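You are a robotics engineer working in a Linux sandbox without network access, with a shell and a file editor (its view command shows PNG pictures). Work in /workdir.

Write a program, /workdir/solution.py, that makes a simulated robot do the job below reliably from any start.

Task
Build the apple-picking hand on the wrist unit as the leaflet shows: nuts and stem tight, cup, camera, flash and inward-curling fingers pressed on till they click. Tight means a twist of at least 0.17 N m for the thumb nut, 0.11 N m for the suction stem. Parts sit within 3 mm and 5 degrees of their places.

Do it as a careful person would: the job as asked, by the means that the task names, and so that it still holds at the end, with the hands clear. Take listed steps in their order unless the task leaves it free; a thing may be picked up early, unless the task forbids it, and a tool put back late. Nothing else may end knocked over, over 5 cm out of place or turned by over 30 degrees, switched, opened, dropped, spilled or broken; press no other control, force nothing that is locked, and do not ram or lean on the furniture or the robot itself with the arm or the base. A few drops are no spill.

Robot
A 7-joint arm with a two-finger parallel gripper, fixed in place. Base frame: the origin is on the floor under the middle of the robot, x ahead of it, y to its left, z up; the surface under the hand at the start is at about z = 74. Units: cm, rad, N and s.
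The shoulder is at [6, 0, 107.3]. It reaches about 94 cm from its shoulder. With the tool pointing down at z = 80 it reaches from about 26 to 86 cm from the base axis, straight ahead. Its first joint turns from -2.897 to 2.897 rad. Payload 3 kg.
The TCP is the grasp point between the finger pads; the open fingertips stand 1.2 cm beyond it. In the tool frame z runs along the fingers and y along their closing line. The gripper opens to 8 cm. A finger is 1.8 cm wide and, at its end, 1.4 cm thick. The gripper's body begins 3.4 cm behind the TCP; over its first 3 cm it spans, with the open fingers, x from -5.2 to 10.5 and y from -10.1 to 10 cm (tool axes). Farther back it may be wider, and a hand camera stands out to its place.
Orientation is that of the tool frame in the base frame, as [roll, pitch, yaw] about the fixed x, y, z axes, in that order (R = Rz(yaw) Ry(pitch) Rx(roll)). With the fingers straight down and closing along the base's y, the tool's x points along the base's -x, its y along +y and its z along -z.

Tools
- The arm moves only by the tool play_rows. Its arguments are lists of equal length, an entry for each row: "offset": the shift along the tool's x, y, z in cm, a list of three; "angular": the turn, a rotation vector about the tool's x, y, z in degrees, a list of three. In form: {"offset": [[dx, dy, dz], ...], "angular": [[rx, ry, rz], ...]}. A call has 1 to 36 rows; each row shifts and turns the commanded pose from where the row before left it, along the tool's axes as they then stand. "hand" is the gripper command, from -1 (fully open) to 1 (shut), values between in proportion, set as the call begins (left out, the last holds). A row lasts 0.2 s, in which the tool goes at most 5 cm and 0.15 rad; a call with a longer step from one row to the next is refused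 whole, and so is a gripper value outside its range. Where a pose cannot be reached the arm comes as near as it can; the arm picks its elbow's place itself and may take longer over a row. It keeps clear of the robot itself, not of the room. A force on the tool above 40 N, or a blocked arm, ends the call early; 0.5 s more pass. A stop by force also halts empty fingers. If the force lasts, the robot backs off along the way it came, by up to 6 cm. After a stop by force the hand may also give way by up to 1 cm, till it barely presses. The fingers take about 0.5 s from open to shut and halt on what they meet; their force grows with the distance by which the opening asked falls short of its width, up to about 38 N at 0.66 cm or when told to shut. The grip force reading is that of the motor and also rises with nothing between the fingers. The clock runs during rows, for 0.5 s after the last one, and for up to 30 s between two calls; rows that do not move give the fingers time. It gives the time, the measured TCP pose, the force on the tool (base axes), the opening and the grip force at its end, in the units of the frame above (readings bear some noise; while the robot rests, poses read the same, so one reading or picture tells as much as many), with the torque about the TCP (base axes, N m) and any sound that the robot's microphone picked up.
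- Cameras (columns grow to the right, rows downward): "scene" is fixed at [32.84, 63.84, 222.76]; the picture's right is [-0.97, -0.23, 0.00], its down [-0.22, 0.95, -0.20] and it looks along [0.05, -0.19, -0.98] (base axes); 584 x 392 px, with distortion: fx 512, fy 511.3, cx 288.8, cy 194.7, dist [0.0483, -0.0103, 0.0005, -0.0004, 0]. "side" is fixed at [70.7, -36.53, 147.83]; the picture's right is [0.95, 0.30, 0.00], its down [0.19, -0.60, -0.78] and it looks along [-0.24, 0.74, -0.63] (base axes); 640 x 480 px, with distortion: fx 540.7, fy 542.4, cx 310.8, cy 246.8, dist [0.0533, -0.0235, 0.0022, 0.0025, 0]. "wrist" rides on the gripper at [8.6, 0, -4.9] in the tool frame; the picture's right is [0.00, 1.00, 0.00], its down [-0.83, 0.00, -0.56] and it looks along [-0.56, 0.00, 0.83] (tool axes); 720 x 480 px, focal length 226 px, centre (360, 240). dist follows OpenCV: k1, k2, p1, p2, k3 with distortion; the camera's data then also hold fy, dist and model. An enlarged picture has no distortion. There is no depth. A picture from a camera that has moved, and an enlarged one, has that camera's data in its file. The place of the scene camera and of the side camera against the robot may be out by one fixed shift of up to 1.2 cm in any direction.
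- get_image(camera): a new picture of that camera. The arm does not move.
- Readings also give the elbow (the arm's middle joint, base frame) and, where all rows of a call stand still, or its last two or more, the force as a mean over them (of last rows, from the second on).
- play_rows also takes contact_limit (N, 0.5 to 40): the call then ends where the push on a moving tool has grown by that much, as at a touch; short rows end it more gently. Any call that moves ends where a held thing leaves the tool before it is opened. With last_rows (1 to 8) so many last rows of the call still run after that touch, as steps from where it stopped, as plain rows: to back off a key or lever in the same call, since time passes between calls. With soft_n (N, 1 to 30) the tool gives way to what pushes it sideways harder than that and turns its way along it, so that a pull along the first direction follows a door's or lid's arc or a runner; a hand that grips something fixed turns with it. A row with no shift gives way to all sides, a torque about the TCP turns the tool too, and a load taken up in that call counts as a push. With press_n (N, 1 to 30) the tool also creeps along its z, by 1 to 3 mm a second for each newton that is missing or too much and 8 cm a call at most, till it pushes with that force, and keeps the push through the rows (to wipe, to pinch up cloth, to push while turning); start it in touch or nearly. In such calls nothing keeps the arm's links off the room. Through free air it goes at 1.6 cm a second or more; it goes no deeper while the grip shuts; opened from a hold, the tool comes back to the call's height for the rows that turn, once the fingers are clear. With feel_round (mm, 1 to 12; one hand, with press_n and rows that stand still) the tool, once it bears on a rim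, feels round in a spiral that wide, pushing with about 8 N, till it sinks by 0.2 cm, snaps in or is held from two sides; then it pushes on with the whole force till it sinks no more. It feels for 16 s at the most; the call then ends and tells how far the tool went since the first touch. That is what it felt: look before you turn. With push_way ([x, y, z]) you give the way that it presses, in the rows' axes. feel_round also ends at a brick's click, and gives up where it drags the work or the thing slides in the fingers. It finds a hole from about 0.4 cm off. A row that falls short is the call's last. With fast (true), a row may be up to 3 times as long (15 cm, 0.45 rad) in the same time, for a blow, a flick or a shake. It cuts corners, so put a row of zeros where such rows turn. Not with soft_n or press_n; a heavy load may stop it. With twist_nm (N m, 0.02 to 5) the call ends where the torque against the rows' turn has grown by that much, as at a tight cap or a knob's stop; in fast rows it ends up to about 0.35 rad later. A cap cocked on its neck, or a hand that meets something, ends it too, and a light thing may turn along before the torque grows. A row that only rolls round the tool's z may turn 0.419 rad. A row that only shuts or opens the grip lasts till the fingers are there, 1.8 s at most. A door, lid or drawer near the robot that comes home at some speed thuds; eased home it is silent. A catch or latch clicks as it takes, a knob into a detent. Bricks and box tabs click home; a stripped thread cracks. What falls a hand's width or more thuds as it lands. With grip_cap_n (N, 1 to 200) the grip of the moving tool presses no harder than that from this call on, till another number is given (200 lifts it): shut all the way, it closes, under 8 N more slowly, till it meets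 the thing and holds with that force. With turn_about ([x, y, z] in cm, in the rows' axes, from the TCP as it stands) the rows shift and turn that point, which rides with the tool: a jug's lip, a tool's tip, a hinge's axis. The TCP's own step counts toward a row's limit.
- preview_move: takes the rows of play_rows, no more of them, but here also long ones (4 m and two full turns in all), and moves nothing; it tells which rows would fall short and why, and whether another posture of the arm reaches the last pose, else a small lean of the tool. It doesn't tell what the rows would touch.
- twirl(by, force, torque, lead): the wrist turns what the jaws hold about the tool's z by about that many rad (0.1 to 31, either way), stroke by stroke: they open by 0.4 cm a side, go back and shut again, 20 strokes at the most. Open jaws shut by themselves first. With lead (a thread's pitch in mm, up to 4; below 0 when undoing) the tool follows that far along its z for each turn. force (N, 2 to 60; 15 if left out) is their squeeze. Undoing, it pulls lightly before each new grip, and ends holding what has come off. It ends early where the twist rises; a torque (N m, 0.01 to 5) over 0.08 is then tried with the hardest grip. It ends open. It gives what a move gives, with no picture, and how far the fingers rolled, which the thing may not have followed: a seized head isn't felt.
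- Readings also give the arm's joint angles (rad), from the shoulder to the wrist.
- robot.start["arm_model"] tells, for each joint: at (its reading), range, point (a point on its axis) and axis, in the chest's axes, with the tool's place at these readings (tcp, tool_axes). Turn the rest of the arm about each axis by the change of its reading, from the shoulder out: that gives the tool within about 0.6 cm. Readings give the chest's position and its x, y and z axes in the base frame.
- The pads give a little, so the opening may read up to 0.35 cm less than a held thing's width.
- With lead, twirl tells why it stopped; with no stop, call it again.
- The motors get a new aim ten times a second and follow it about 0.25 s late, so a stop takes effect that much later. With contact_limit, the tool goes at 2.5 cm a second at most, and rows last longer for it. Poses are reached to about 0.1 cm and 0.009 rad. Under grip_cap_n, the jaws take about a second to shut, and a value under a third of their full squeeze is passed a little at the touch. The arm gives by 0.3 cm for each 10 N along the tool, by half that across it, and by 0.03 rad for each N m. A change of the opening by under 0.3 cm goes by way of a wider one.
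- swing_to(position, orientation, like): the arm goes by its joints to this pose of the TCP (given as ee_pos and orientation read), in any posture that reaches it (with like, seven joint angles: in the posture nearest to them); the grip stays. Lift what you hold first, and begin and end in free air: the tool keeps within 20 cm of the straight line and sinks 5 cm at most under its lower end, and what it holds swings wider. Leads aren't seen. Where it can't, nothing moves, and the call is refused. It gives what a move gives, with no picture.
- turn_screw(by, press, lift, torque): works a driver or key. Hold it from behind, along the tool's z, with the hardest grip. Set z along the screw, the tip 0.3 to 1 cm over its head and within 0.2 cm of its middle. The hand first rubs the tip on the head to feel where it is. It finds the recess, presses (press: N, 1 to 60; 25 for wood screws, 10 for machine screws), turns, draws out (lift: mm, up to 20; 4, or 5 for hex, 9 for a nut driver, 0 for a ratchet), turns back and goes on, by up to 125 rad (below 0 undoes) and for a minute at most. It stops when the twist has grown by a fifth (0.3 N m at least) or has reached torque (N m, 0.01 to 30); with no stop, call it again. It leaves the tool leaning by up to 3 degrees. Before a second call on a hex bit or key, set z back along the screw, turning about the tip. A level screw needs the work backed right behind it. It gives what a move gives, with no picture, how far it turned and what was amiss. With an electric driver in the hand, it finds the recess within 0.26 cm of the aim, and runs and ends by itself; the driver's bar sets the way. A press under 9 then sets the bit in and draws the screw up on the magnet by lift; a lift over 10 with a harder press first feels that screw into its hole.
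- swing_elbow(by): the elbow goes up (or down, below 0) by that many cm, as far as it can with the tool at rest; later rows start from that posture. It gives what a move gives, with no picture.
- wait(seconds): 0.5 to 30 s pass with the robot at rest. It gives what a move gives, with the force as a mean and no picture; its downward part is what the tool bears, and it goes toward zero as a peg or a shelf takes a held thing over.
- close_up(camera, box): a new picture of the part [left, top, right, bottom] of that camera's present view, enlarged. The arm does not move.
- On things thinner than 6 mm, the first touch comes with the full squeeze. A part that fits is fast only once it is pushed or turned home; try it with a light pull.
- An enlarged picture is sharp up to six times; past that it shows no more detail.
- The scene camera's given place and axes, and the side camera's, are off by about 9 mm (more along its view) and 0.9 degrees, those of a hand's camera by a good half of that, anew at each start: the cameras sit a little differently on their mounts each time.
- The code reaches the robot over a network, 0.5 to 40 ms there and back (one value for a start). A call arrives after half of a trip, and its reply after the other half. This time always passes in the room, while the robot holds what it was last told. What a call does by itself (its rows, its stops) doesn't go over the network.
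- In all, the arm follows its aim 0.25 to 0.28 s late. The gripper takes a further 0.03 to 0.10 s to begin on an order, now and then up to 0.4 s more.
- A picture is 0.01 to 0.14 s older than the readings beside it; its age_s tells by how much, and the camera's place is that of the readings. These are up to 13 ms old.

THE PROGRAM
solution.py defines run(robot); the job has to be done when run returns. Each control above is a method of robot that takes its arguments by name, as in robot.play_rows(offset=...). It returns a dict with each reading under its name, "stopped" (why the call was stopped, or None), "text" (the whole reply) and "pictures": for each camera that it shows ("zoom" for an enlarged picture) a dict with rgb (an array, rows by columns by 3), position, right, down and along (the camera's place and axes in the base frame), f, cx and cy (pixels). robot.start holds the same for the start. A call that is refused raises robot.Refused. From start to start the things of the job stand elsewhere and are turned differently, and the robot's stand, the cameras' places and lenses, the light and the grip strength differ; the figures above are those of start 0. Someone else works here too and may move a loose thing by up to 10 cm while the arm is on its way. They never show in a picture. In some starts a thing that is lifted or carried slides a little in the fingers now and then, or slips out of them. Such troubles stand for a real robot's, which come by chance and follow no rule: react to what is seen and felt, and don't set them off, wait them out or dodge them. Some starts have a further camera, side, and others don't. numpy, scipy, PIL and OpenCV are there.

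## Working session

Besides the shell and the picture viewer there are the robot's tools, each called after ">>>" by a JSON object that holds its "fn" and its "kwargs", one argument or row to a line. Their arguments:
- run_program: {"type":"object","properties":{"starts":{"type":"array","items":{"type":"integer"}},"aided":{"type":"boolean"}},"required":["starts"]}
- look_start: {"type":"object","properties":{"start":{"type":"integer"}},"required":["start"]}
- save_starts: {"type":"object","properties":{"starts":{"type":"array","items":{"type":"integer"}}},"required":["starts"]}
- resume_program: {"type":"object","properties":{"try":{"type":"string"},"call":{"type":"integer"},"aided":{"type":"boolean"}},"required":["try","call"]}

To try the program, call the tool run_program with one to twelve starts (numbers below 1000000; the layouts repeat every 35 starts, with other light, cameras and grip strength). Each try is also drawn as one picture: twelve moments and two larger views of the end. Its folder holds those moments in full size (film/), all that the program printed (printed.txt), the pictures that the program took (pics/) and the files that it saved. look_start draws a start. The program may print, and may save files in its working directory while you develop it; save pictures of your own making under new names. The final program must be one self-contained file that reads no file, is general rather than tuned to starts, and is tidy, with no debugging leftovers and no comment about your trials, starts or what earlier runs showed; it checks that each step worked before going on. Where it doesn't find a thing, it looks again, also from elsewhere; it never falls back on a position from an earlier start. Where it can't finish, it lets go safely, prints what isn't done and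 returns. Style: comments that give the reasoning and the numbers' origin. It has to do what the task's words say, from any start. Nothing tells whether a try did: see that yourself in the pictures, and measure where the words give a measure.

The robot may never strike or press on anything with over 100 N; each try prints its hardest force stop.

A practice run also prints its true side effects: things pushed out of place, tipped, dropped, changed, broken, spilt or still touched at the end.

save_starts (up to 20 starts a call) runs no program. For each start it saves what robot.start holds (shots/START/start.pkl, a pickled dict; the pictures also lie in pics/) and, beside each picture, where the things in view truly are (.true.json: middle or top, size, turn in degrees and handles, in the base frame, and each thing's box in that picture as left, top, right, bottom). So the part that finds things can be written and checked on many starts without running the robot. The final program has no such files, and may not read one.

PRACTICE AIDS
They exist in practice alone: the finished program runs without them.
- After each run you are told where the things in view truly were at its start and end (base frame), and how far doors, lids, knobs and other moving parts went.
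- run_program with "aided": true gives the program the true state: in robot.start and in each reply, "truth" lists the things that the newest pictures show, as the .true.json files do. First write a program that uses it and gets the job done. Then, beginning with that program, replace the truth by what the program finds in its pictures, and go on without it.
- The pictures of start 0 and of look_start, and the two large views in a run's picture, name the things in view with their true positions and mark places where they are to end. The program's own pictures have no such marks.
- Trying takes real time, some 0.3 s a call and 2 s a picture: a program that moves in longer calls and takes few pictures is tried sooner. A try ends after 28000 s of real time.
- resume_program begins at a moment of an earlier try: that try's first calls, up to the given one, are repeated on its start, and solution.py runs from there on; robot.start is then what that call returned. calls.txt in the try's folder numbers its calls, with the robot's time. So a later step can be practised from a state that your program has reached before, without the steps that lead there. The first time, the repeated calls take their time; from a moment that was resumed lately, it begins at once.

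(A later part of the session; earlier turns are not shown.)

```bash
cd /workdir; cat dev/src/g_job.py | tail -n +421; sed -n 860,900p runs/033_start59/log.txt | cut -c1-230; sed -n 1000,1060p runs/033_start59/log.txt | cut -c1-160
```

```text
        return np.mean(heights) if heights else None

    def tighten(self, least):
        """Turns on in small steps with the hardest grip; tells whether the part has surely borne that twist.

        It has if the twist stays while the arm rests.  But near 0.2 N m the pads begin to creep, and
        bite anew on each of the head's flats, ten steps apart.  So the twist at the steps' ends counts
        too, if it is far more than needed, or enough on a second flat.
        """
        arm, twists, borne = self.arm, [0.0] * 2, [0.0] * 7
        arm.rest(5, opening=0.0, grip_cap_n=200)
        while arm.last_joint < arm.roll_range[1] - 0.2:
            self.must(arm.roll(0.06), 'tightening')
            twists.append(arm.reply['wrist_torque'][2])
            borne.append(np.mean(twists[-3:]))
            if borne[-1] > 1.8 * least or min(borne[-1], max(borne[:-7])) > least + SPARE_TWIST:
                return True
            if twists[-1] > least + SPARE_TWIST / 2 and arm.twist(4) > least + SPARE_TWIST:
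                return True
        return False

    def turn_down(self, seat, thing, target):
        """Runs a screwed part down its thread and tightens it; tells whether it is surely tight.

        The strokes are as long as the wrist allows.  Their grip is so light that it slips
        rather than overtighten the part.
        """
        arm, opening = self.arm, thing.kind.holds[0][2] + 0.8
        first, last = arm.roll_range + (0.15, -0.15)
        T = arm.rolled(np.r_[target[:2, 3], thing.pose[2, 3] + seat.grip], -Z, first + 0.2)
        self.travel(T, opening)
        self.must(arm.home_in(T, contact_limit=TOUCH), 'coming down')
        for _ in range(10):
            arm.rest(5, opening=0.0, grip_cap_n=8)
            if not arm.roll(last - arm.last_joint, PITCH, twist_nm=0.06) and 'torque' in arm.stopped:
                break
            arm.roll(first - arm.last_joint, wait=2, opening=opening)
        arm.roll(min(0, last - 2.5 - arm.last_joint), wait=2, opening=opening)      # room for three flats
        tight = self.tighten(seat.torque)
        arm.rest(4, opening=opening)
        self.feel_along([shifted(arm.aim, 4 * Z)], 'drawing back')
        return tight

    def put_on(self, plan):
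        """Puts the held part on its guide, and presses it on if it is one that clicks; tells if it went on."""
        arm, seat = self.arm, plan.seat
        self.catches_before = arm.catches
        if not (self.lower(seat, plan.put.part) and (not seat.click or self.press(plan.put))):
            self.planner.shunned.append(plan.put.pose)
            self.unload()
            arm.move(shifted(arm.aim, (self.scene.table + seat.guide + 1.5 - (arm.at @ self.in_hand)[2, 3]) * Z),
                     step=0.3)
            return False
        if not seat.click:
            self.open_jaws(plan.put)
        self.placed = plan
        self.draw_back(plan.put)
        return True

    def secure(self):
        """Sees that the part just put on sits in its place, and screws it down if it has a thread.

        What has stayed clicked, or has been turned onto its thread, is never pulled at again.
        """
        thing, seat = self.placed.thing, self.placed.seat
        target = shifted(self.placed.put.part, -seat.early * Z)
        if seat.click:
            thing.loose = not self.clicked
        height, tight = self.measure(thing, target, seat.early), not seat.torque
        for _ in range(3):
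            if seat.torque and height is not None and thing.upright and not (tight and height < HOME):
                thing.loose = False
                tight = self.turn_down(seat, thing, target)
                height = self.measure(thing, target)
        self.placed = None
        if height is None:
            self.lost([thing], target[:3, 3])
        if thing.loose and (height > HOME or seat.click):
            raise Trouble(f'the {thing.kind.name} is not home')
        if height > HOME or not tight:
            self.doubts.append(f'A {thing.kind.name} could not be shown to be down and fast.')
        thing.loose = False
        self.built[seat] = thing

    def target_of(self, seat):
        """A finger follows its knuckle, which has some play in its channel."""
        target = self.scene.unit.pose @ seat.pose
        if seat.kind is FINGER:
            knuckle = min(self.scene.of_kind(KNUCKLE), key=lambda thing: norm(thing.place - target[:3, 3]))
            target = pose(np.r_[apply(knuckle.pose, 0.8 * X)[:2], target[2, 3]], target[:3, :3])
        return target

    def next_plan(self, seat):
        """The next move for a step: for a part that has been parked, else for the nearest that allows one.

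        Where none does, they may have been seen wrongly and are sought anew.
        """
        scene = self.scene
        for tries_left in (2, 1, 0):
            loose = [thing for thing in scene.of_kind(seat.kind) if thing.loose]
            for thing in sorted(loose, key=lambda thing: (not thing.parked, norm(thing.place - scene.unit.place))):
                plan = self.planner.next_move(thing, seat, self.target_of(seat))
                if plan:
                    return plan
            if tries_left:
                self.planner.shunned.clear()
                scene.things = scene.besides(*loose)
                for near in [thing.place for thing in loose] or [None]:
                    self.seek(seat.kind, near)
        print(f'No {seat.kind.name} ' + ('can be reached.' if loose else 'was found.'))
        return None

    def transfer(self, plan):
        """Takes a part and parks it, or puts it on the unit.  A pose that the arm can't get to is shunned."""
        try:
            self.take(plan)
            for _ in range(3):
                plan = self.carry(plan)
                if not plan.seat:
                    return self.park(plan)
                if self.put_on(plan):
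                    return None
        except Trouble:
            if self.arm.stopped and self.arm.width > EMPTY:
                self.planner.shunned.append(plan.put.pose if self.held else plan.pick.pose)
            raise
        raise Trouble(f'the {plan.thing.kind.name} would not go on')

    def step(self, seat):
        """Builds one part in; tells whether that has worked."""
        for _ in range(24):
            try:
                if self.held:
                    self.abandon()
                if self.placed:
                    self.secure()
                    return True
                plan = self.next_plan(seat)
                if not plan:
                    break
                (self.drag if isinstance(plan, Drag) else self.transfer)(plan)
            except Trouble as trouble:
                print(f'{seat.kind.name}: {trouble}')
        return False

    def press_again(self, seat):
        """Grips a part where it sits and presses it on once more.  One that is gone is built in anew."""
        arm, thing = self.arm, self.built[seat]
        plan = self.planner.transfer(thing, thing.pose @ thing.kind.twins(), seat)
        if not plan:
            raise Trouble('there is no room to grip it again')
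        end = plan.put
        before = shifted(end.pose, end.way_open[-1])
        self.travel(before, end.opening)
        if self.measure(thing, end.part) is None:
            self.scene.things.remove(self.built.pop(seat))
            self.step(seat)
            return
        self.travel(before)
        self.feel_along([before], 'coming down')
        self.must(arm.home_in(end.pose, contact_limit=TOUCH), 'coming down')
        arm.rest(4, opening=0.0)
        if arm.width > EMPTY:
            arm.rest(5, press_n=20, push_way=arm.downward(GIVE))
        self.unload(0.1)
        arm.rest(4, opening=end.opening)
        self.draw_back(end)

    def mend(self):
        """Where a catch was heard to let go, presses one part after the other till it has taken again."""
        pressed = [seat for seat in reversed(self.built) if seat.click]
        for seat in 2 * pressed:
            if self.arm.catches < len(pressed) and seat in self.built:
                try:
                    self.press_again(seat)
                except Trouble as trouble:
                    print(f'{seat.kind.name}: {trouble}')

    def build(self):
        """The steps depend on each other, so the first that fails ends the work."""
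        self.survey()
        for seat in seats():
            if not self.step(seat):
                break
            self.mend()
        if self.arm.catches < sum(seat.click for seat in self.built):
            self.doubts.append('A part that had clicked was heard to come loose again.')

    def finish(self):
        """Leaves the jaws empty and the hand high over the table's front."""
        if self.held:
            self.abandon()
        if self.scene:
            self.look_from(self.scene.at(0, -10), bearing_of(-self.scene.unit.pose[:3, 1]))


def run(robot):
    job = Job(robot)
    for stage in (job.build, job.finish):
        try:
            stage()
        except Trouble as trouble:
            print(trouble)
    left = [seat.kind.name for seat in seats() if seat not in job.built]
    print('Not done: ' + ', '.join(left) if left else 'The hand is built.', *job.doubts, sep='\n')
[712 1145/1059]     . play offs=13 hand=-1.0 -> [21.74 14.36 20.48] y-14.6 t20.0 F [ 0.2 -1.   0.7] Tz 0.02 w 7.96 q7 -1.32 q3 0.27     
[713 1148/1064] discover least 0.58  (4s)
[713 1148/1068] discover least 0.47 finger [18.2  14.98  1.26] y-143.0 t85.6 0.57 (4s)
[713 1148/1068] seek True (8s)
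[713 1148/1077] next_plan == DRAG curved finger from [18.2  14.98  1.26] y-143.0 t85.6 tool [16.24 20.58  4.6 ] y-90.0 t20.0 run [-6.  0.  0.] (25s)
[714 1148/1083]     . play offs=13 hand=1.0 -> [11.85 16.45 14.51] y-89.9 t20.0 F [0.1 0.4 0.6] Tz 0.03 w 0.00 q7 -0.07 q3 0.26     
[715 1168/1085]     . play offs=2 cont=5 -> [12.01 16.98  6.69] y-90.0 t20.9 F [-0.4 -0.1  0.5] Tz 0.01 w 0.00 q7 -0.07 q3 0.21     
[716 1172/1086]     . play offs=2 cont=5 -> [12.27 17.16  6.63] y-89.9 t21.0 F [-0.5  0.1  1. ] Tz -0.02 w 0.00 q7 -0.07 q3 0.21   STOP stopped in row 1: the arm was blocked (forearm on something outside)  
[716 1173/1095] next_plan == DRAG curved finger from [18.2  14.98  1.26] y-143.0 t85.6 tool [16.24 20.58  4.6 ] y-90.0 t20.0 run [-6.  0.  0.] (9s)
[717 1173/1100]     . play offs=3 -> [12.17 17.03 13.87] y-89.9 t20.8 F [-0.2 -0.8  0.1] Tz 0.01 w 0.00 q7 -0.08 q3 0.25     
[718 1183/1101]     . play offs=2 hand=1.0 -> [11.91 16.18 14.01] y-89.9 t20.9 F [ 0.  -0.5  0.7] Tz -0.01 w 0.00 q7 -0.07 q3 0.25     
[719 1184/1102]     . play offs=2 cont=5 -> [12.09 16.23  6.03] y-90.0 t21.2 F [ 0.1 -0.5 -0.1] Tz 0.00 w 0.00 q7 -0.07 q3 0.21     
[720 1188/1103]     . play offs=2 cont=5 -> [13.08 17.18  5.78] y-89.9 t21.0 F [ 0.  -0.4 -0.5] Tz -0.01 w 0.00 q7 -0.09 q3 0.21   STOP stopped in row 1: the arm was blocked (forearm on something outside)  
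[720 1189/1112] next_plan == DRAG curved finger from [18.2  14.98  1.26] y-143.0 t85.6 tool [16.24 20.58  4.6 ] y-90.0 t20.0 run [-6.  0.  0.] (9s)
[721 1189/1120]     . play offs=4 -> [13.15 17.09 13.86] y-89.9 t20.8 F [ 0.  -1.2 -0.2] Tz -0.01 w 0.00 q7 -0.10 q3 0.25     
[722 1199/1120]     . play offs=2 hand=1.0 -> [12.12 16.18 13.99] y-89.9 t20.9 F [-1.1 -0.2 -0.6] Tz -0.02 w 0.00 q7 -0.08 q3 0.25     
[723 1200/1122]     . play offs=2 cont=5 -> [12.27 16.11  5.73] y-89.9 t21.0 F [ 0.3  0.  -0.6] Tz 0.02 w 0.00 q7 -0.07 q3 0.21     
[724 1204/1123]     . play offs=2 cont=5 -> [16.01 20.61  5.57] y-90.0 t20.8 F [ 0.  -0.3 -1.4] Tz -0.01 w 0.00 q7 -0.15 q3 0.23     
[725 1207/1124]     . play offs=16 cont=2 -> [16.05 20.61  5.48] y-89.9 t20.9 F [-1.1 -0.1 -0.3] Tz -0.03 w 0.00 q7 -0.15 q3 0.23   STOP stopped in row 2: contact  
[726 1208/1127]     . play offs=20 pres=3 -> [13.79 17.48  4.24] y-90.8 t21.7 F [-0.2  0.3  0.3] Tz -0.03 w 0.00 q7 -0.08 q3 0.20 pop [ 0.42  0.99  0.2   1.46 -0.22  0.34 -0.08] STOP stopped in row 19: the arm was blocked (forearm
[727 1212/1128]     . play offs=1 cont=5 -> [12.03 16.33  5.53] y-90.9 t21.7 F [-0.6  0.1  1. ] Tz -0.02 w 0.00 q7 -0.04 q3 0.19     
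[728 1214/1129]     . play offs=6 -> [12.47 16.45 20.39] y-90.9 t21.7 F [-0.2  0.3  0.6] Tz 0.02 w 0.00 q7 -0.07 q3 0.26     
[729 1216/1130]     . play offs=15 hand=-1.0 -> [ 8.08 16.23 20.6 ] y170.3 t19.9 F [ 0.6  0.1 -0.3] Tz 0.03 w 8.01 q7 1.43 q3 0.10     
[731 1219/1132]     . play offs=13 hand=-1.0 -> [10.69  9.34 20.44] y-99.5 t20.2 F [ 0.8 -1.   0.6] Tz 0.01 w 8.01 q7 0.07 q3 0.22     
[733 1222/1134]     . play offs=13 hand=-1.0 -> [15.35 15.05 20.38] y-9.6 t20.0 F [ 0.4 -0.7  0.3] Tz 0.01 w 8.01 q7 -1.29 q3 0.30     
[734 1226/1139] discover least 0.58  (4s)
[734 1226/1142] discover least 0.47 finger [18.42 15.07  1.36] y-146.6 t84.8 0.67 (3s)
[734 1226/1142] seek True (7s)
[734 1226/1149] next_plan == DRAG curved finger from [18.42 15.07  1.36] y-146.6 t84.8 tool [16.5  20.58  4.92] y-90.0 t20.0 run [-5.54 -2.3   0.  ] (7s)
[735 1226/1154]     . play offs=13 hand=1.0 -> [14.14 14.93 14.41] y-90.0 t20.1 F [ 0.   0.9 -0.6] Tz 0.02 w 0.00 q7 -0.11 q3 0.27     
[736 1243/1156]     . play offs=2 cont=5 -> [14.26 15.24  5.72] y-89.9 t20.0 F [-0.7  1.   0. ] Tz 0.02 w 0.00 q7 -0.10 q3 0.23     
[737 1247/1157]     . play offs=2 cont=5 -> [16.39 20.19  6.15] y-90.0 t19.9 F [ 0.1 -0.3 -0.2] Tz 0.03 w 0.00 q7 -0.15 q3 0.24     
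[738 1250/1157]     . play offs=19 cont=2 -> [16.48 20.55  5.3 ] y-89.9 t20.0 F [ 0.5 -1.  -0.3] Tz -0.03 w 0.00 q7 -0.15 q3 0.24   STOP stopped in row 10: contact  
[739 1252/1159]     . play offs=20 pres=3 -> [14.24 15.12  2.65] y-90.0 t20.1 F [-0.9  0.6 -0.4] Tz -0.01 w 0.00 q7 -0.10 q3 0.21     
[740 1257/1160]     . play offs=1 cont=5 -> [14.05 14.94  5.7 ] y-90.0 t20.0 F [-0.6  0.7  0.5] Tz -0.01 w 0.00 q7 -0.10 q3 0.22     
[741 1259/1161]     . play offs=6 -> [14.24 14.91 19.4 ] y-90.0 t20.0 F [-0.7  0.7 -0.7] Tz -0.03 w 0.00 q7 -0.12 q3 0.29     
[742 1261/1162]     . play offs=15 hand=-1.0 -> [10.36 15.28 20.41] y168.6 t19.8 F [-0.2 -0.3 -0.2] Tz -0.01 w 8.02 q7 1.42 q3 0.11     
[744 1264/1163]     . play offs=13 hand=-1.0 -> [12.9   9.12 20.48] y-101.6 t20.0 F [-0.5 -0.2 -0.1] Tz 0.02 w 8.02 q7 0.07 q3 0.22     
[746 1267/1165]     . play offs=13 hand=-1.0 -> [17.54 13.85 20.4 ] y-11.6 t20.1 F [-0.9  0.2  0.1] Tz 0.00 w 8.02 q7 -1.28 q3 0.32     
[747 1271/1170] discover least 0.58 finger [18.5  15.38  1.26] y64.8 t69.9 0.87 (4s)
[747 1271/1170] seek True (4s)
[828 1418/1274] measure curved finger h=-0.04 [ 3.98 -2.26  8.2 ] y-28.9 t0.0 d=[ 0.04 -0.02  0.  ] 0.88/1.0 (0s)
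[828 1418/1274] secure  (0s)
[829 1418/1274]     . play offs=1 -> [ 4.21 -2.54 23.78] y-29.7 t0.0 F [ 0.3 -0.5 -0.5] Tz 0.03 w 3.36 q7 -1.07 q3 0.44     
[830 1419/1275]     . swin by=40 -> [ 4.22 -2.51 23.81] y-29.7 t0.0 F [ 0.5 -0.4  0.1] Tz 0.01 w 3.36 q7 -1.07 q3 0.44     
[831 1420/1275]     . swin posi=[49.33, 36.2, 97.8] orie=[3.14, 0.0, -1.3] like=[0.7, 0.16, 0.0, 2.12, 0.0, 0.86, -1.14] -> [ 4.17 -2.51 23.8 ] y-29.7 t0.0 F [0
[832 1421/1275]     . play offs=2 hand=0.16 -> [ 4.16 -2.53 21.7 ] y-28.9 t0.1 F [ 0.5 -0.2  0.5] Tz 0.01 w 3.36 q7 -1.15 q3 0.04     
[833 1422/1276] measure curved finger h=0.01 [ 3.98 -2.26  8.2 ] y-28.8 t0.0 d=[-0.01  0.    0.  ] 0.89/1.0 (0s)
[834 1422/1277]     . play offs=2 -> [ 4.15 -2.53 21.7 ] y-28.9 t0.1 F [-0.07 -0.01 -0.25] Tz -0.05 w 3.36 q7 -1.15 q3 0.04     
[835 1423/1277]     . play offs=1 cont=5 -> [ 4.15 -2.53 21.7 ] y-28.9 t0.1 F [ 0.38 -0.06 -0.08] Tz 0.03 w 3.36 q7 -1.15 q3 0.04     
[836 1424/1277]     . play offs=1 cont=5 -> [ 4.12 -2.21 20.19] y-28.9 t0.1 F [ 0.   0.4 -0.5] Tz -0.01 w 3.36 q7 -1.14 q3 0.05     
[837 1425/1278]     . play offs=1 cont=5 -> [ 4.09 -2.17 18.89] y-28.9 t0.1 F [-0.2 -0.2  0.2] Tz -0.01 w 3.36 q7 -1.14 q3 0.05     
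[838 1426/1278]     . play offs=1 cont=5 -> [ 4.14 -2.23 17.62] y-28.9 t0.1 F [-0.1 -0.6  0.5] Tz 0.01 w 3.36 q7 -1.14 q3 0.05     
[838 1427/1278] homed True [-0.01  0.12  0.02]
[839 1427/1279]     . play offs=4 hand=1.0 -> [ 4.14 -2.24 17.62] y-28.9 t0.1 F [-0.35 -0.42  0.26] Tz 0.01 w 1.76 q7 -1.14 q3 0.05     
[840 1429/1280]     . play offs=5 pres=20 -> [ 4.16 -2.17 17.61] y-29.0 t0.2 F [-3.08 -3.25 16.89] Tz -0.04 w 1.76 q7 -1.14 q3 0.05     
[841 1430/1281]     . play offs=1 -> [ 4.13 -2.22 17.61] y-29.0 t0.0 F [-1.4 -3.2 12.8] Tz -0.02 w 1.76 q7 -1.14 q3 0.05     
[842 1431/1282]     . play offs=4 hand=0.16 -> [ 4.12 -2.22 17.63] y-28.9 t0.2 F [-0.18  0.09  0.12] Tz -0.02 w 3.31 q7 -1.14 q3 0.05     
[843 1433/1282]     . play offs=1 cont=5 -> [ 4.4 -2.5 20.9] y-28.9 t0.1 F [-0.3 -0.6  0.9] Tz 0.01 w 3.31 q7 -1.15 q3 0.06     
[843 1435/1282] press_again None (0s)
[844 1435/1283]     . play offs=1 -> [ 4.3  -2.4  21.59] y-28.9 t0.2 F [0.2 0.2 0. ] Tz 0.01 w 3.31 q7 -1.15 q3 0.06     
[845 1436/1283]     . play offs=9 hand=0.16 -> [-4.2  -2.08 21.74] y29.6 t0.1 F [-0.5  0.   0.3] Tz 0.01 w 3.31 q7 -1.98 q3 0.23     
[846 1438/1284] measure curved finger h=0.11 [-3.95 -2.15  8.2 ] y-150.0 t0.0 d=[-0.07  0.1   0.  ] 0.86/0.8 (0s)
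[847 1438/1284]     . play offs=2 -> [-4.04 -2.32 21.65] y29.5 t0.0 F [-0.3  0.7 -0.4] Tz 0.02 w 3.31 q7 -1.99 q3 0.23     
[848 1440/1285]     . play offs=1 cont=5 -> [-4.05 -2.31 21.64] y29.5 t0.1 F [-0.06 -0.06 -0.08] Tz 0.01 w 3.31 q7 -1.99 q3 0.23     
[849 1440/1285]     . play offs=1 cont=5 -> [-4.04 -2.29 20.28] y29.5 t0.1 F [ 0.3 -0.5  0.4] Tz 0.01 w 3.31 q7 -1.98 q3 0.23     
[850 1441/1285]     . play offs=1 cont=5 -> [-4.07 -2.27 18.96] y29.5 t0.1 F [-0.2  0.6  0.8] Tz 0.00 w 3.31 q7 -1.97 q3 0.22     
[851 1442/1286]     . play offs=1 cont=5 -> [-3.93 -2.32 17.71] y29.5 t0.1 F [ 0.5 -0.4  0.1] Tz 0.00 w 3.31 q7 -1.97 q3 0.22     
[851 1444/1286] homed True [ 0.07 -0.05  0.11]
[852 1444/1287]     . play offs=4 hand=1.0 -> [-3.93 -2.32 17.71] y29.0 t0.1 F [ 0.07 -0.08 -0.08] Tz -0.05 w 1.76 q7 -1.96 q3 0.22     
[853 1445/1288]     . play offs=5 pres=20 -> [-3.99 -2.22 17.68] y29.1 t0.1 F [-2.51 -1.9  16.83] Tz -0.01 w 1.76 q7 -1.96 q3 0.22     
[854 1447/1289]     . play offs=1 -> [-3.97 -2.25 17.69] y29.1 t0.1 F [-1.9 -0.2 11.1] Tz 0.02 w 1.76 q7 -1.96 q3 0.22     
[855 1447/1290]     . play offs=4 hand=0.16 -> [-3.96 -2.26 17.7 ] y29.0 t0.1 F [ 0.   -0.1   0.15] Tz 0.04 w 3.33 q7 -1.96 q3 0.23     
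[856 1449/1290]     . play offs=1 cont=5 -> [-3.91 -2.34 20.94] y29.0 t0.1 F [-1.   0.4  0.4] Tz 0.00 w 3.33 q7 -1.98 q3 0.24     
[856 1452/1290] press_again None (0s)
[857 1452/1291]     . play offs=1 -> [-3.9  -2.36 21.67] y29.0 t0.1 F [-0.4  0.8 -0.9] Tz 0.03 w 3.33 q7 -1.98 q3 0.24     
[858 1452/1292]     . play offs=17 hand=0.16 -> [-0.02  4.57 21.68] y-91.6 t0.1 F [-0.1  0.1  0.2] Tz -0.02 w 3.33 q7 0.01 q3 -0.01     
[860 1456/1293]     . play offs=1 -> [-0.01  4.58 22.  ] y-91.6 t0.1 F [1.3 0.3 0.2] Tz -0.01 w 3.33 q7 0.01 q3 -0.00     
[861 1457/1295]     . play offs=16 -> [ 0.04  4.59 22.09] y22.9 t0.1 F [ 0.5 -0.4 -0.1] Tz 0.00 w 3.33 q7 -1.90 q3 0.26     
[863 1461/1297]     . play offs=16 -> [-0.01  4.59 22.07] y-91.8 t0.1 F [-0.9 -0.6 -0.8] Tz 0.01 w 3.33 q7 0.01 q3 -0.04     
[864 1465/1298] measure curved finger h=0.34 [-0.03  4.48  8.54] y87.5 t0.0 d=[-0.01  0.1   0.34] 0.76/0.8 0.87/1.0 0.77/0.8 0.26/2.7 0.26/2.6 0.22/2.6 0.27/2.9
[865 1465/1298]     . play offs=2 -> [-0.    4.59 22.08] y-91.7 t0.1 F [0.  0.4 0.3] Tz 0.01 w 3.33 q7 0.01 q3 -0.04     
[866 1466/1299]     . play offs=1 cont=5 -> [-0.01  4.58 21.78] y-91.7 t0.1 F [-0.6  0.1 -0.3] Tz 0.02 w 3.33 q7 0.01 q3 -0.04     
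[867 1467/1299]     . play offs=1 cont=5 -> [ 0.1   4.55 20.32] y-91.7 t0.1 F [ 0.2 -0.9 -0.4] Tz 0.00 w 3.33 q7 0.00 q3 -0.04     
[868 1468/1300]     . play offs=1 cont=5 -> [ 0.02  4.55 19.04] y-91.7 t0.1 F [0.  0.4 0.1] Tz 0.02 w 3.33 q7 0.00 q3 -0.03     
[869 1469/1300]     . play offs=1 cont=5 -> [ 0.08  4.61 17.66] y-91.7 t0.1 F [-0.2  1.2 -0.5] Tz 0.01 w 3.33 q7 0.00 q3 -0.03     
[869 1470/1300] homed True [ 0.03 -0.    0.06]
[870 1470/1301]     . play offs=4 hand=1.0 -> [ 0.08  4.61 17.65] y-91.7 t0.1 F [-0.13  0.26  0.25] Tz -0.01 w 1.74 q7 0.00 q3 -0.03     
[871 1472/1302]     . play offs=5 pres=20 -> [ 0.06  4.73 17.48] y-91.7 t0.3 F [-2.14 -0.98 15.34] Tz -0.01 w 1.74 q7 0.00 q3 -0.03 snap    
[872 1473/1303]     . play offs=1 -> [ 0.05  4.68 17.49] y-91.7 t0.5 F [-0.4  1.4 14.1] Tz -0.01 w 1.74 q7 0.01 q3 -0.03     
[873 1474/1304]     . play offs=4 hand=0.16 -> [ 0.06  4.68 17.5 ] y-91.7 t0.5 F [0.17 0.17 0.36] Tz -0.03 w 3.35 q7 0.01 q3 -0.03     
[874 1476/1305]     . play offs=1 cont=5 -> [ 0.09  4.76 20.79] y-91.7 t0.2 F [-0.1  0.3 -0.6] Tz -0.01 w 3.35 q7 0.01 q3 -0.02     
[874 1478/1305] press_again None (1s)
[875 1478/1305]     . play offs=1 -> [ 0.07  4.66 21.7 ] y-91.7 t0.1 F [-0.3 -0.2 -0.9] Tz 0.01 w 3.35 q7 0.01 q3 -0.02     
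[876 1479/1305]     . play offs=7 hand=-1.0 -> [ -0.1  -14.77  28.42] y-89.9 t19.9 F [-0.1  0.   0.2] Tz -0.04 w 7.97 q7 -0.01 q3 -0.00     
[876 1481/1305] finish None (0s)
```

```bash
cd /workdir; cat dev/t_tr.py; cat dev/x_log.py | head -120; ls runs/033_start59 | head -20
```

```text
import sys; sys.path.insert(0,'dev')
from t_plan import *
run,st,k=sys.argv[1],int(sys.argv[2]),int(sys.argv[3])
d=pickle.load(open(f'runs/{run}/dev.pkl','rb')); ck=d['ck'][k]
r=R(); r.start=pickle.load(open(f'/workdir/shots/{st}/start.pkl','rb')); arm=Arm(r)
T=[Thing(KIND[n],p,l) for n,p,l in ck['things']]; S=Scene(T[0]); S.things=T; S.outline=ck['outline']; P=Planner(S,arm); arm.aim=ck['aim']; arm.last_joint=1.67
seat=seats()[k]; th=[t for t in S.of_kind(seat.kind) if t.loose][0]
plan=P.next_move(th,seat,S.unit.pose@seat.pose); end=plan.pick
path=arm.swing(shifted(end.pose,end.way_open[-1])); h=P.safe_heights(path,5.96,None,None)
print(ck['call'])
for p,z in zip(path,h): print(apply(inv(S.unit.pose),p[:3,3]).round(1),round(np.degrees(bearing_of((inv(S.unit.pose)@p)[:3,0]))),round(z-S.table,1))
# ---- development harness (not part of the final program)
import pickle, time, traceback, os
np.set_printoptions(precision=2, suppress=True, linewidth=220)
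_L = []; _calls = [0]; _t0 = time.time(); _JOB = [None]; _VIEWS = []; _CK = []; _Q = []
def log(*a):
    j = _JOB[0]; _L.append('[%d %.0f/%.0f] ' % (_calls[0], j.arm.reply['time_s'] if j else 0, time.time() - _t0) + ' '.join(map(str, a)))
def U(T):
    s = _JOB[0].scene
    if s is None: return T[:3, 3]
    Q = inv(s.unit.pose) @ T
    return '%s y%.1f t%.1f' % (Q[:3, 3], np.degrees(bearing_of(Q[:3, 0])), np.degrees(np.arccos(min(1, abs(Q[2, 2])))))
class _Robot:
    def __init__(s, r): s._r = r; s.start = r.start; s.Refused = r.Refused
    def __getattr__(s, n):
        def f(**k):
            r = getattr(s._r, n)(**k); _calls[0] += 1
            if 'ee_pos' in r and n != 'close_up':
                T = pose(r['ee_pos'], Rotation.from_euler('xyz', r['orientation']).as_matrix())
                o = {a: (np.round(b, 2).tolist() if a != 'offset' else len(b)) for a, b in k.items() if a not in ('angular', 'push_way')}
                log('    .', n[:4], ' '.join('%s=%s' % (a[:4], b) for a, b in o.items()), '->', U(T), 'F', np.array(r.get('mean force', r['contact_force'])), 'Tz %.2f' % r['wrist_torque'][2],
                    'w %.2f' % r['grip_width'], 'q7 %.2f' % r['joint angles'][6], 'q3 %.2f' % r['joint angles'][2], r.get('heard') or '', np.array(r['joint angles']) if 'pop' in str(r.get('heard')) else '', ('STOP ' + r['stopped'].replace('the force on the tool changed by as much as was asked', 'contact').split('; the commanded')[0]) if r['stopped'] else '', r.get('fingers rolled', ''), r.get('strokes', ''))
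                _Q.append((_calls[0], r['joint angles'], T))
                if 'truth' in r and n == 'play_rows': _JOB[0].truth = r['truth']
            return r
        return f
def _wrap(cls, name, show):
    f = getattr(cls, name)
    def g(self, *a, **k):
        t = time.process_time()
        try: r = f(self, *a, **k)
        except Trouble as e: log(name, 'TROUBLE', e); raise
        log(name, show(self, r, *a, **k), '(%.0fs)' % (time.process_time() - t)); return r
    setattr(cls, name, g)
def _plan(p):
    if isinstance(p, Drag): return 'DRAG %s from %s tool %s run %s' % (p.thing.kind.name, U(p.thing.pose), U(p.pose), p.run)
    return '%s%s from %s grasp %s lean %.0f/%.0f cost %.1f+%.1f+%.1f open %.1f laden %d to %s' % ('' if p.seat else 'ROUGH ' if p.grasp.rough else 'PARK ', p.thing.kind.name, U(p.thing.pose), p.grasp.pose[:3, 3], lean_of(p.pick.pose) / DEG if p.pick else -1, lean_of(p.put.pose) / DEG, p.grasp.cost, p.pick.cost if p.pick else 0, p.put.cost, p.pick.opening if p.pick else 0, len(p.pick.way_laden) if p.pick else 0, U(p.put.part))
_like = likeness; _LIKES = []
def likeness(*a, **k):
    r = _like(*a, **k); _LIKES.append(r); return r
def _likes():
    s = ' '.join('%.2f/%.1f' % x for x in _LIKES[-12:]); _LIKES.clear(); return s
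_wrap(Job, 'next_plan', lambda s, r, seat: r and '== ' + _plan(r))
_wrap(Job, 'survey', lambda s, r: 'unit %s %.2f mount %s %s missing %s' % (s.scene.unit.place, np.degrees(bearing_of(s.scene.unit.pose[:3, 0])), s.arm.lens.mount[:3, 3], rotvec(s.arm.lens.mount[:3, :3]) * 1000, [k.name for k in s.scene.missing()]))
_wrap(Scene, 'discover', lambda s, r, *a: (_likes() and '') + 'least %.2f ' % a[-1] + '; '.join('%s %s %.2f' % (t.kind.name[-6:], U(t.pose), _like(t, a[0], s.besides(t))[0]) for t in r))
_wrap(Scene, 'rummage', lambda s, r, k, *a: '%s %s %s %s' % (k.name, r, r and U(s.things[-1].pose), _likes()))
_wrap(Job, 'forget_moved', lambda s, r, *a: '%s %s' % ([t.kind.name for t in r], _likes()))
_wrap(Job, 'measure', lambda s, r, t, target, *a: '%s h=%s %s d=%s %s' % (t.kind.name, r and round(r, 2), U(t.pose), (t.pose - target)[:3, 3], _likes()))
for _n in ('lower', 'press', 'turn_down', 'tighten', 'seek', 'abandon', 'park', 'finish', 'press_again'): _wrap(Job, _n, lambda s, r, *a: r)
_wrap(Job, 'carry', lambda s, r, p: '' if r is p else 'REPLAN ' + _plan(r))
_wrap(Job, 'take', lambda s, r, p: 'vs plan %s %s bias %s %s %s' % ((s.in_hand - inv(p.grasp.pose))[:3, 3], rotvec(s.in_hand[:3, :3] @ p.grasp.pose[:3, :3]) / DEG, (s.first_sight[2] @ s.in_hand - s.in_hand)[:3, 3], rotvec(s.first_sight[2][:3, :3]) / DEG, _likes()))
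_wrap(Job, 'transfer', lambda s, r, *a: ''); _wrap(Job, 'secure', lambda s, r, *a: '')
def _refit(self, thing, views, f=Job.refit):
    T = thing.pose; r = f(self, thing, views); log('refit', thing.kind.name, r, (thing.pose - T)[:3, 3], '%.1f' % (apart(T, thing.pose)[1] / DEG), _likes()); return r
Job.refit = _refit
def _hold(self, plan, f=Job.check_hold):
    H = self.in_hand; _LIKES.clear()
    try: f(self, plan)
    finally: log('hold', self.held.kind.name, 'foot', (self.in_hand - H)[:3, 3], 'turn', rotvec(self.in_hand[:3, :3] @ H[:3, :3].T) / DEG, _likes())
Job.check_hold = _hold
def _home(self, goal, point=(0, 0, 0), f=Arm.home_in, **k):
    r = f(self, goal, point, **k); log('homed', r, apply(self.at - goal, point) @ _JOB[0].scene.unit.pose[:3, :3]); return r
Arm.home_in = _home
def _lower(self, seat, goal, f=Job.lower, g=Job.unload):
    def off(): log('  off', (self.arm.at @ self.in_hand - goal)[:3, 3] @ goal[:3, :3])
    self.unload = lambda *a: (off(), g(self, *a))
    try: return f(self, seat, goal)
    finally: del self.unload; off()
Job.lower = _lower
def _view(self, p, aim, f=Arm.view):
    j = _JOB[0]
    _VIEWS.append(dict(call=_calls[0], pic={k: (np.asarray(x, np.uint8) if k == 'rgb' else x) for k, x in p.items()}, at=self.at, width=self.width, aim=aim, held=j.in_hand if j.held else None,
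                       things=[(t.kind.name, t.pose, t.loose, t is j.held) for t in j.scene.things] if j.scene else []))
    _VIEWS[-1]['pic']['rgb'] = cv2.imencode('.png', _VIEWS[-1]['pic']['rgb'])[1]
    return f(self, p, aim)
Arm.view = _view
def _state(j):
    return dict(call=_calls[0], things=[(t.kind.name, t.pose, t.loose) for t in j.scene.things], outline=j.scene.outline, mount=j.arm.lens.mount, offsets=list(j.arm.lens.offsets), aim=j.arm.aim,
                built=[j.scene.things.index(t) for t in j.built.values()], model=j.arm.robot.start['arm_model'])
def _step(self, seat, f=Job.step):
    _CK.append(_state(self)); return f(self, seat)
Job.step = _step
def _init(self, robot, f=Job.__init__):
    f(self, robot); _JOB[0] = self
Job.__init__ = _init
_RESUME = None
def _resume(robot):
    ck = pickle.loads(__import__('base64').b64decode(_RESUME)); _calls[0] = ck['call']
    robot.start = dict(robot.start, arm_model=ck['model'], pictures=dict(wrist=dict(rgb=np.zeros((480, 720, 3)), f=ck['f'], cx=360, cy=240)))
    def find(j):
        K = {k.name: k for k in PARTS + (UNIT, LEAFLET, PEG_BOARD)}; T = [Thing(K[n], p, l) for n, p, l in ck['things']]
        j.scene = Scene(T[0]); j.scene.things = T; j.scene.outline = ck['outline']; j.planner = Planner(j.scene, j.arm)
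        j.arm.lens.mount = ck['mount']; j.arm.lens.offsets = ck['offsets']; j.arm.aim = ck['aim']; j.skip = list(ck['built']); j.left = ck.get('steps', 99)
    def step(j, seat, f=Job.step):
        if j.skip: j.built[seat] = j.scene.things[j.skip.pop(0)]; return True
        j.left -= 1
        return j.left >= 0 and f(j, seat)
    Job.find_the_unit = find; Job.survey = lambda j: None; Job.step = step
def run(robot, f=run):
    robot = _Robot(robot)
    if _RESUME: _resume(robot)
    try: f(robot)
    except BaseException: log(traceback.format_exc()); print(traceback.format_exc()[-600:])
    finally:
        open('log.txt', 'w').write('\n'.join(_L) + '\n'); j = _JOB[0]
        pickle.dump(dict(q=_Q, views=_VIEWS, ck=_CK, mount=j.arm.lens.mount, offsets=j.arm.lens.offsets, f=robot.start['pictures']['wrist']['f'], things=[(t.kind.name, t.pose, t.loose) for t in j.scene.things] if j.scene else []), open('dev.pkl', 'wb'))
        print('robot %.0f s, real %.0f s, cpu %.0f s, %d calls, %d pictures' % (j.arm.reply['time_s'], time.time() - _t0, time.process_time(), _calls[0], len(_VIEWS)))
calls.txt
dev.pkl
film
film.png
log.txt
pics
printed.txt
solution.py
```

```bash
cd /workdir; cat dev/src/d_arm.py
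```

```text
# ---------------------------------------------------------------- the arm

# Link lengths from the arm's model: shoulder to elbow, elbow to wrist, the wrist's offset from
# the tool's axis, and from there to the TCP.  The first two links' own axes are bent by the kinks.
UPPER_ARM, FOREARM, WRIST_OFFSET, TOOL_LENGTH = 32.66, 39.28, 8.8, 20.7
UPPER_KINK, KINK = 14.6 * DEG, 12.1 * DEG
ROW_SHIFT, ROW_TURN, ROW_ROLL, ROWS = 4.5, 0.14, 0.41, 36       # just within a call's limits
SHORT = 'the arm falls short'
GIVE = np.array([0.015, 0.015, 0.03])                           # cm for each N, in the tool's axes


class Trouble(Exception):
    """A step went wrong in a way that a new look and a new try may mend."""


@dataclass
class Posture:
    """How the arm stands, elbow up, for a place and a direction of the tool."""
    hub: np.ndarray         # where the wrist's offset meets the tool's axis
    wrist: np.ndarray
    elbow: np.ndarray
    forearm: np.ndarray     # the direction of its axis
    zero: np.ndarray        # the tool's axes with the last joint at zero
    slack: float            # how much farther the arm could stretch
    bend: float             # the sixth joint; the wrist is singular where it is zero


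class Arm:
    """The robot's controls, in terms of poses.  It keeps track of the commanded pose, the aim."""

    def __init__(self, robot):
        self.robot = robot
        start, model = robot.start, robot.start['arm_model']
        self.shoulder = np.array(start['chest position']) + np.array(model['point'][0]) @ start['chest axes']
        self.roll_range = np.array(model['range'][6])
        self.lens = Lens()
        self.catches = 0                        # how many were heard to snap shut, less those that popped open
        self._read(start)
        self.aim = self.at

    def _read(self, reply):
        self.reply, self.stopped = reply, reply['stopped']
        self.at = pose(reply['ee_pos'], Rotation.from_euler('xyz', reply['orientation']).as_matrix())
        self.width = reply['grip_width']
        self.force = np.array(reply.get('mean force', reply['contact_force']))
        self.last_joint = reply['joint angles'][6]
        sounds = str(reply.get('heard'))
        self.catches += sounds.count('snap') - sounds.count('pop')

    # -- kinematics

    def posture(self, position, way):
        hub = position - TOOL_LENGTH * way
        back = unit((self.shoulder - hub) * (1, 1, 0))
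        side = first = unit(back - (back @ way) * way)
        for _ in range(4):                      # the wrist's offset lies in the forearm's plane
            wrist = hub + WRIST_OFFSET * side
            span, out = norm(wrist - self.shoulder), unit(wrist - self.shoulder)
            up = unit(Z - out[2] * out)
            along = (UPPER_ARM ** 2 - FOREARM ** 2 + span ** 2) / (2 * span)
            elbow = self.shoulder + along * out + np.sqrt(max(UPPER_ARM ** 2 - along ** 2, 0)) * up
            forearm = rot(KINK * np.cross(up, out)) @ unit(wrist - elbow)
            athwart = (forearm @ way) * way - forearm
            side = unit(athwart + 0.1 * side)
        bend = np.arctan2(norm(athwart), forearm @ way) * (1 if athwart @ first > 0 else -1)
        zero = np.c_[side, np.cross(way, side), way]
        return Posture(hub, wrist, elbow, forearm, zero, UPPER_ARM + FOREARM - span, bend)

    def roll_of(self, T, posture=None):
        """The last joint's angle for a pose, counted about the middle of its range."""
        x = T[:3, 0] @ (posture or self.posture(T[:3, 3], T[:3, 2])).zero
        middle = self.roll_range.mean()
        return (np.arctan2(x[1], x[0]) - middle + np.pi) % TURN - np.pi + middle

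    def upright_joints(self, T):
        """The joint angles for a pose with the elbow straight up."""
        posture = self.posture(T[:3, 3], T[:3, 2])
        bearing = bearing_of(posture.wrist - self.shoulder)
        out, upper, forearm = heading(bearing), posture.elbow - self.shoulder, posture.forearm
        pitch = np.arctan2(upper @ out, upper[2]) - UPPER_KINK
        level, wrist_axis = np.cross(Z, out), posture.zero[:, 1]
        twist = np.arctan2(np.cross(level, wrist_axis) @ forearm, level @ wrist_axis)
        roll = self.roll_of(T, posture)
        if abs(roll - self.last_joint) > 0.8 * TURN:        # the same angle, seen from the range's other end
            roll = self.last_joint
        return np.array([bearing, pitch, 0, np.arctan2(forearm @ out, forearm[2]) - pitch, twist, posture.bend, roll])

    def bent(self, position, way, least):
        """That direction of the tool, swung toward the robot till the wrist is bent that much."""
        back = unit((self.shoulder - position) * (1, 1, 0))
        while self.posture(position, way).bend < least and way @ back < 0.5:
            way = unit(way + 0.03 * back)
        return way

    def rolled(self, position, way, roll):
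        return pose(position, self.posture(position, way).zero @ rot(roll * Z))

    def strain(self, T):
        """How near a pose is to the arm's limits: about 0 when far, inf when beyond."""
        posture = self.posture(T[:3, 3], T[:3, 2])
        room = np.abs(self.roll_of(T, posture) - self.roll_range.mean()) - np.ptp(self.roll_range) / 2
        if not (0.6 < posture.slack < 45 and posture.bend > 0.1 and room < -0.15):
            return np.inf
        return (0.5 * max(0, 4 - posture.slack) + 5 * max(0, 0.5 - posture.bend)
                + 3 * max(0, room + 0.5) + 0.1 * (room + np.pi))

    def eased(self, T):
        """That pose, drawn in and turned just so far that the arm takes it with ease."""
        position, way = T[:3, 3].copy(), self.bent(T[:3, 3], T[:3, 2], 0.25)
        while self.posture(position, way).slack < 3 and norm((position - self.shoulder)[:2]) > 40:
            position += unit((self.shoulder - position) * (1, 1, 0))
        roll = self.roll_of(pose(position, T[:3, :3]))
        return self.rolled(position, way, np.clip(roll, *(self.roll_range + (0.35, -0.35))))

    def line(self, goal, step=ROW_SHIFT):
        """Poses, a row apart, straight to a goal that is turned by little."""
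        start = self.aim
        shift, turn = goal[:3, 3] - start[:3, 3], rotvec(start[:3, :3].T @ goal[:3, :3])
        n = int(max(1, np.ceil(norm(shift) / step), np.ceil(norm(turn) / ROW_TURN)))
        return [pose(start[:3, 3] + shift * k / n, start[:3, :3] @ rot(turn * k / n)) for k in range(1, n + 1)]

    def swing(self, goal):
        """Poses from the aim to a goal, both included, that roll the way the last joint allows.

        Near that joint's limits the elbow gives way, so only its reading tells on which side it is.
        The wrist is kept bent, since it may flip over where it passes straight.
        """
        start = self.aim
        rolls = [self.roll_of(start), self.roll_of(goal)]
        rolls[0] += TURN * round((self.last_joint - rolls[0]) / TURN)
        bends = [min(0.5, self.posture(T[:3, 3], T[:3, 2]).bend - 0.01) for T in (start, goal)]
        n = int(max(2, norm(goal[:3, 3] - start[:3, 3]) / 2, abs(rolls[1] - rolls[0]) / 0.1,
                    norm(goal[:3, 2] - start[:3, 2]) / 0.1))
        return [self.rolled(T[:3, 3], self.bent(T[:3, 3], unit(T[:3, 2]), bend), roll)
                for T, bend, roll in zip(*(np.linspace(*ends, n + 1) for ends in ((start, goal), bends, rolls)))]

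    def paced(self, path):
        """Rows along a path of poses, each as long as a row may be."""
        path = [self.aim] + list(path)
        lengths = [max(d / ROW_SHIFT, a / ROW_TURN) for d, a in map(apart, path, path[1:])]
        marks = np.r_[0, np.cumsum(lengths)]
        rows = []
        for mark in np.linspace(0, marks[-1], int(marks[-1]) + 2)[1:]:
            k = min(np.searchsorted(marks, mark, 'right'), len(lengths)) - 1
            t, (a, b) = (mark - marks[k]) / max(lengths[k], 1e-9), path[k:k + 2]
            rows.append(pose((1 - t) * a[:3, 3] + t * b[:3, 3], a[:3, :3] @ rot(t * rotvec(a[:3, :3].T @ b[:3, :3]))))
        return rows

    # -- moving

    def _rows(self, poses):
        steps = [inv(a) @ b for a, b in zip([self.aim] + poses, poses)]
        return dict(offset=[s[:3, 3].round(4).tolist() for s in steps],
                    angular=[(rotvec(s[:3, :3]) / DEG).round(4).tolist() for s in steps])

    def _call(self, control, **arguments):
        try:
            return control(**arguments)
        except self.robot.Refused as refusal:
            raise Trouble(f'the robot refused: {refusal}') from refusal

    def downward(self, give=1.0):
        """That direction in the tool's axes; with the arm's give, the way that makes a push go straight down."""
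        return unit(give * (-Z @ self.at[:3, :3])).tolist()

    def _relaxed(self):
        """Where the tool would be if nothing pushed it."""
        R = self.at[:3, :3]
        return self.at[:3, 3] - R @ (GIVE * (self.force @ R))

    def play(self, poses, opening=None, **options):
        """Runs a row to each pose; tells whether all of them ran."""
        if opening is not None:
            options['hand'] = float(np.clip(1 - opening / 4, -1, 1))
        for k in range(0, len(poses), ROWS):
            some = poses[k:k + ROWS]
            far = apart(self.aim, some[-1])[0] > 10
            self._read(self._call(self.robot.play_rows, **self._rows(some), **options))
            # The robot doesn't tell its aim.  It stays within 0.1 cm and 0.01 rad of the readings,
            # so it is taken from them where they differ more, and drawn toward them on long ways.
            position, R = some[-1][:3, 3], some[-1][:3, :3]
            turn = rotvec(R.T @ self.at[:3, :3])
            miss = norm(position - self._relaxed())
            if not (self.stopped or 'press_n' in options) and (miss > 1.5 or norm(turn) > 0.15):
                self.stopped = SHORT
            if self.stopped or 'press_n' in options or miss > 0.25:
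                position = self._relaxed()
            self.aim = pose(position, R @ rot(turn * (1 if norm(turn) > 0.035 else 0.3 * far)))
            if self.stopped:
                return False
        return True

    def roll(self, by, lead=0.0, wait=0, **options):
        """Turns the tool about its z, following a thread of that pitch, after some rows for the jaws."""
        n = int(abs(by) / ROW_ROLL) + 1
        return self.play([self.aim] * wait + [self.aim @ pose(lead * by * k / n / TURN * Z, yaw=by * k / n)
                                              for k in range(1, n + 1)], **options)

    def twist(self, readings):
        """The mean torque about the vertical that the resting tool feels; one reading errs by 0.025 N m."""
        return np.mean([self._call(self.robot.wait, seconds=0.5)['wrist_torque'][2] for _ in range(readings)])

    def rest(self, rows=2, **options):
        return self.play([self.aim] * rows, **options)

    def move(self, goal, step=ROW_SHIFT, **options):
        return self.play(self.line(goal, step), **options)

    def swing_upright(self, T):
        """Goes by the joints to a pose, with the elbow up; tells whether the robot would."""
        angles = Rotation.from_matrix(T[:3, :3]).as_euler('xyz')
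        try:
            self._read(self.robot.swing_to(position=T[:3, 3].tolist(), orientation=angles.tolist(),
                                           like=self.upright_joints(T).tolist()))
        except self.robot.Refused:
            return False
        self.aim = self.at if self.stopped else T
        return True

    def straighten(self):
        """Brings the elbow upright again, which the robot lets wander till a joint meets its limit.

        Lifting the elbow does most of it.  The rest goes by the joints, and takes the tool up to
        2 cm off its place meanwhile.  A wrist that has flipped over needs far more room to turn back.
        """
        elbow, _, twist, bend = self.reply['joint angles'][2:6]
        if bend < 0 or abs(twist) > 2.2:
            high = shifted(self.aim, 12 * Z)
            self.move(high)
            if not self.swing_upright(high):
                self.swing_upright(self.rolled(high[:3, 3], -Z, 0.0))
        elif abs(elbow) > 0.4 and self.move(shifted(self.aim, 2 * Z)):
            with contextlib.suppress(self.robot.Refused):
                self._read(self.robot.swing_elbow(by=40))
            self.swing_upright(self.aim)

    def home_in(self, goal, point=(0, 0, 0), **options):
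        """Goes the last bit to a goal in three moves, and takes out the mean error that their ends show.

        The joints stick and slip by about 0.05 cm anew with each move, so one reading tells
        little.  The error is judged at a point that rides with the tool.
        """
        meant = self.aim
        for k in (1, 2, 3):
            # The correction so far is read off the aim, which a move may have reset.
            shift = apply(self.aim - meant, point) + apply(meant - self.at, point) / k
            turn = rotvec(self.aim[:3, :3] @ meant[:3, :3].T) + rotvec(meant[:3, :3] @ self.at[:3, :3].T) / (k + 1)
            meant = pose(meant[:3, 3] + (goal - meant)[:3, 3] / (4 - k), goal[:3, :3])
            anchor = apply(meant, point)
            if not self.move(pose(anchor + shift, rot(turn)) @ pose(-anchor) @ meant, **options):
                return False
        if norm(apply(goal, point) - apply(self.at, point)) > 0.4:
            self.stopped = SHORT
        return not self.stopped

    # -- looking

    def view(self, picture, aim):
        """The readings of the tool and of its camera differ by a shift that stays the same."""
        self.lens.offsets.append((self.at @ CAMERA_ON_TOOL)[:3, 3] - picture['position'])
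        return View(picture, self.lens, self.width, aim)

    def look(self, points, border=0.0):
        """A picture of the part of the camera's view that holds those points, or comes nearest to them."""
        given = self.robot.start['pictures']['wrist']
        size = np.array(given['rgb'].shape[1::-1])
        q = apply(inv(self.at @ CAMERA_ON_TOOL @ self.lens.mount), points)
        depth = np.maximum(q[:, 2:], 1.0)
        uv = (given['cx'], given['cy']) + given['f'] * q[:, :2] / depth
        spare = 4 + border * given['f'] / depth.mean()
        low, high = np.clip(uv.min(0) - spare, 0, size), np.clip(uv.max(0) + spare, 0, size)
        share = np.clip(((high - low) / size).max(), 1 / 6, 1)          # sharp up to six times
        span = np.ceil(share * 120).astype(int) * size // 120
        corner = np.clip(np.round((low + high - span) / 2), 0, size - span).astype(int)
        reply = self._call(self.robot.close_up, camera='wrist', box=[*corner.tolist(), *(corner + span).tolist()])
        return self.view(reply['pictures']['zoom'], np.mean(points, axis=0))


def pointing_down(position, bearing, pitch=0.0):
    """A tool pose with its camera toward that bearing; pitch swings the tips toward the camera's side."""
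    return pose(position, rot(bearing * Z) @ rot(np.pi * X) @ rot(pitch * Y))
```

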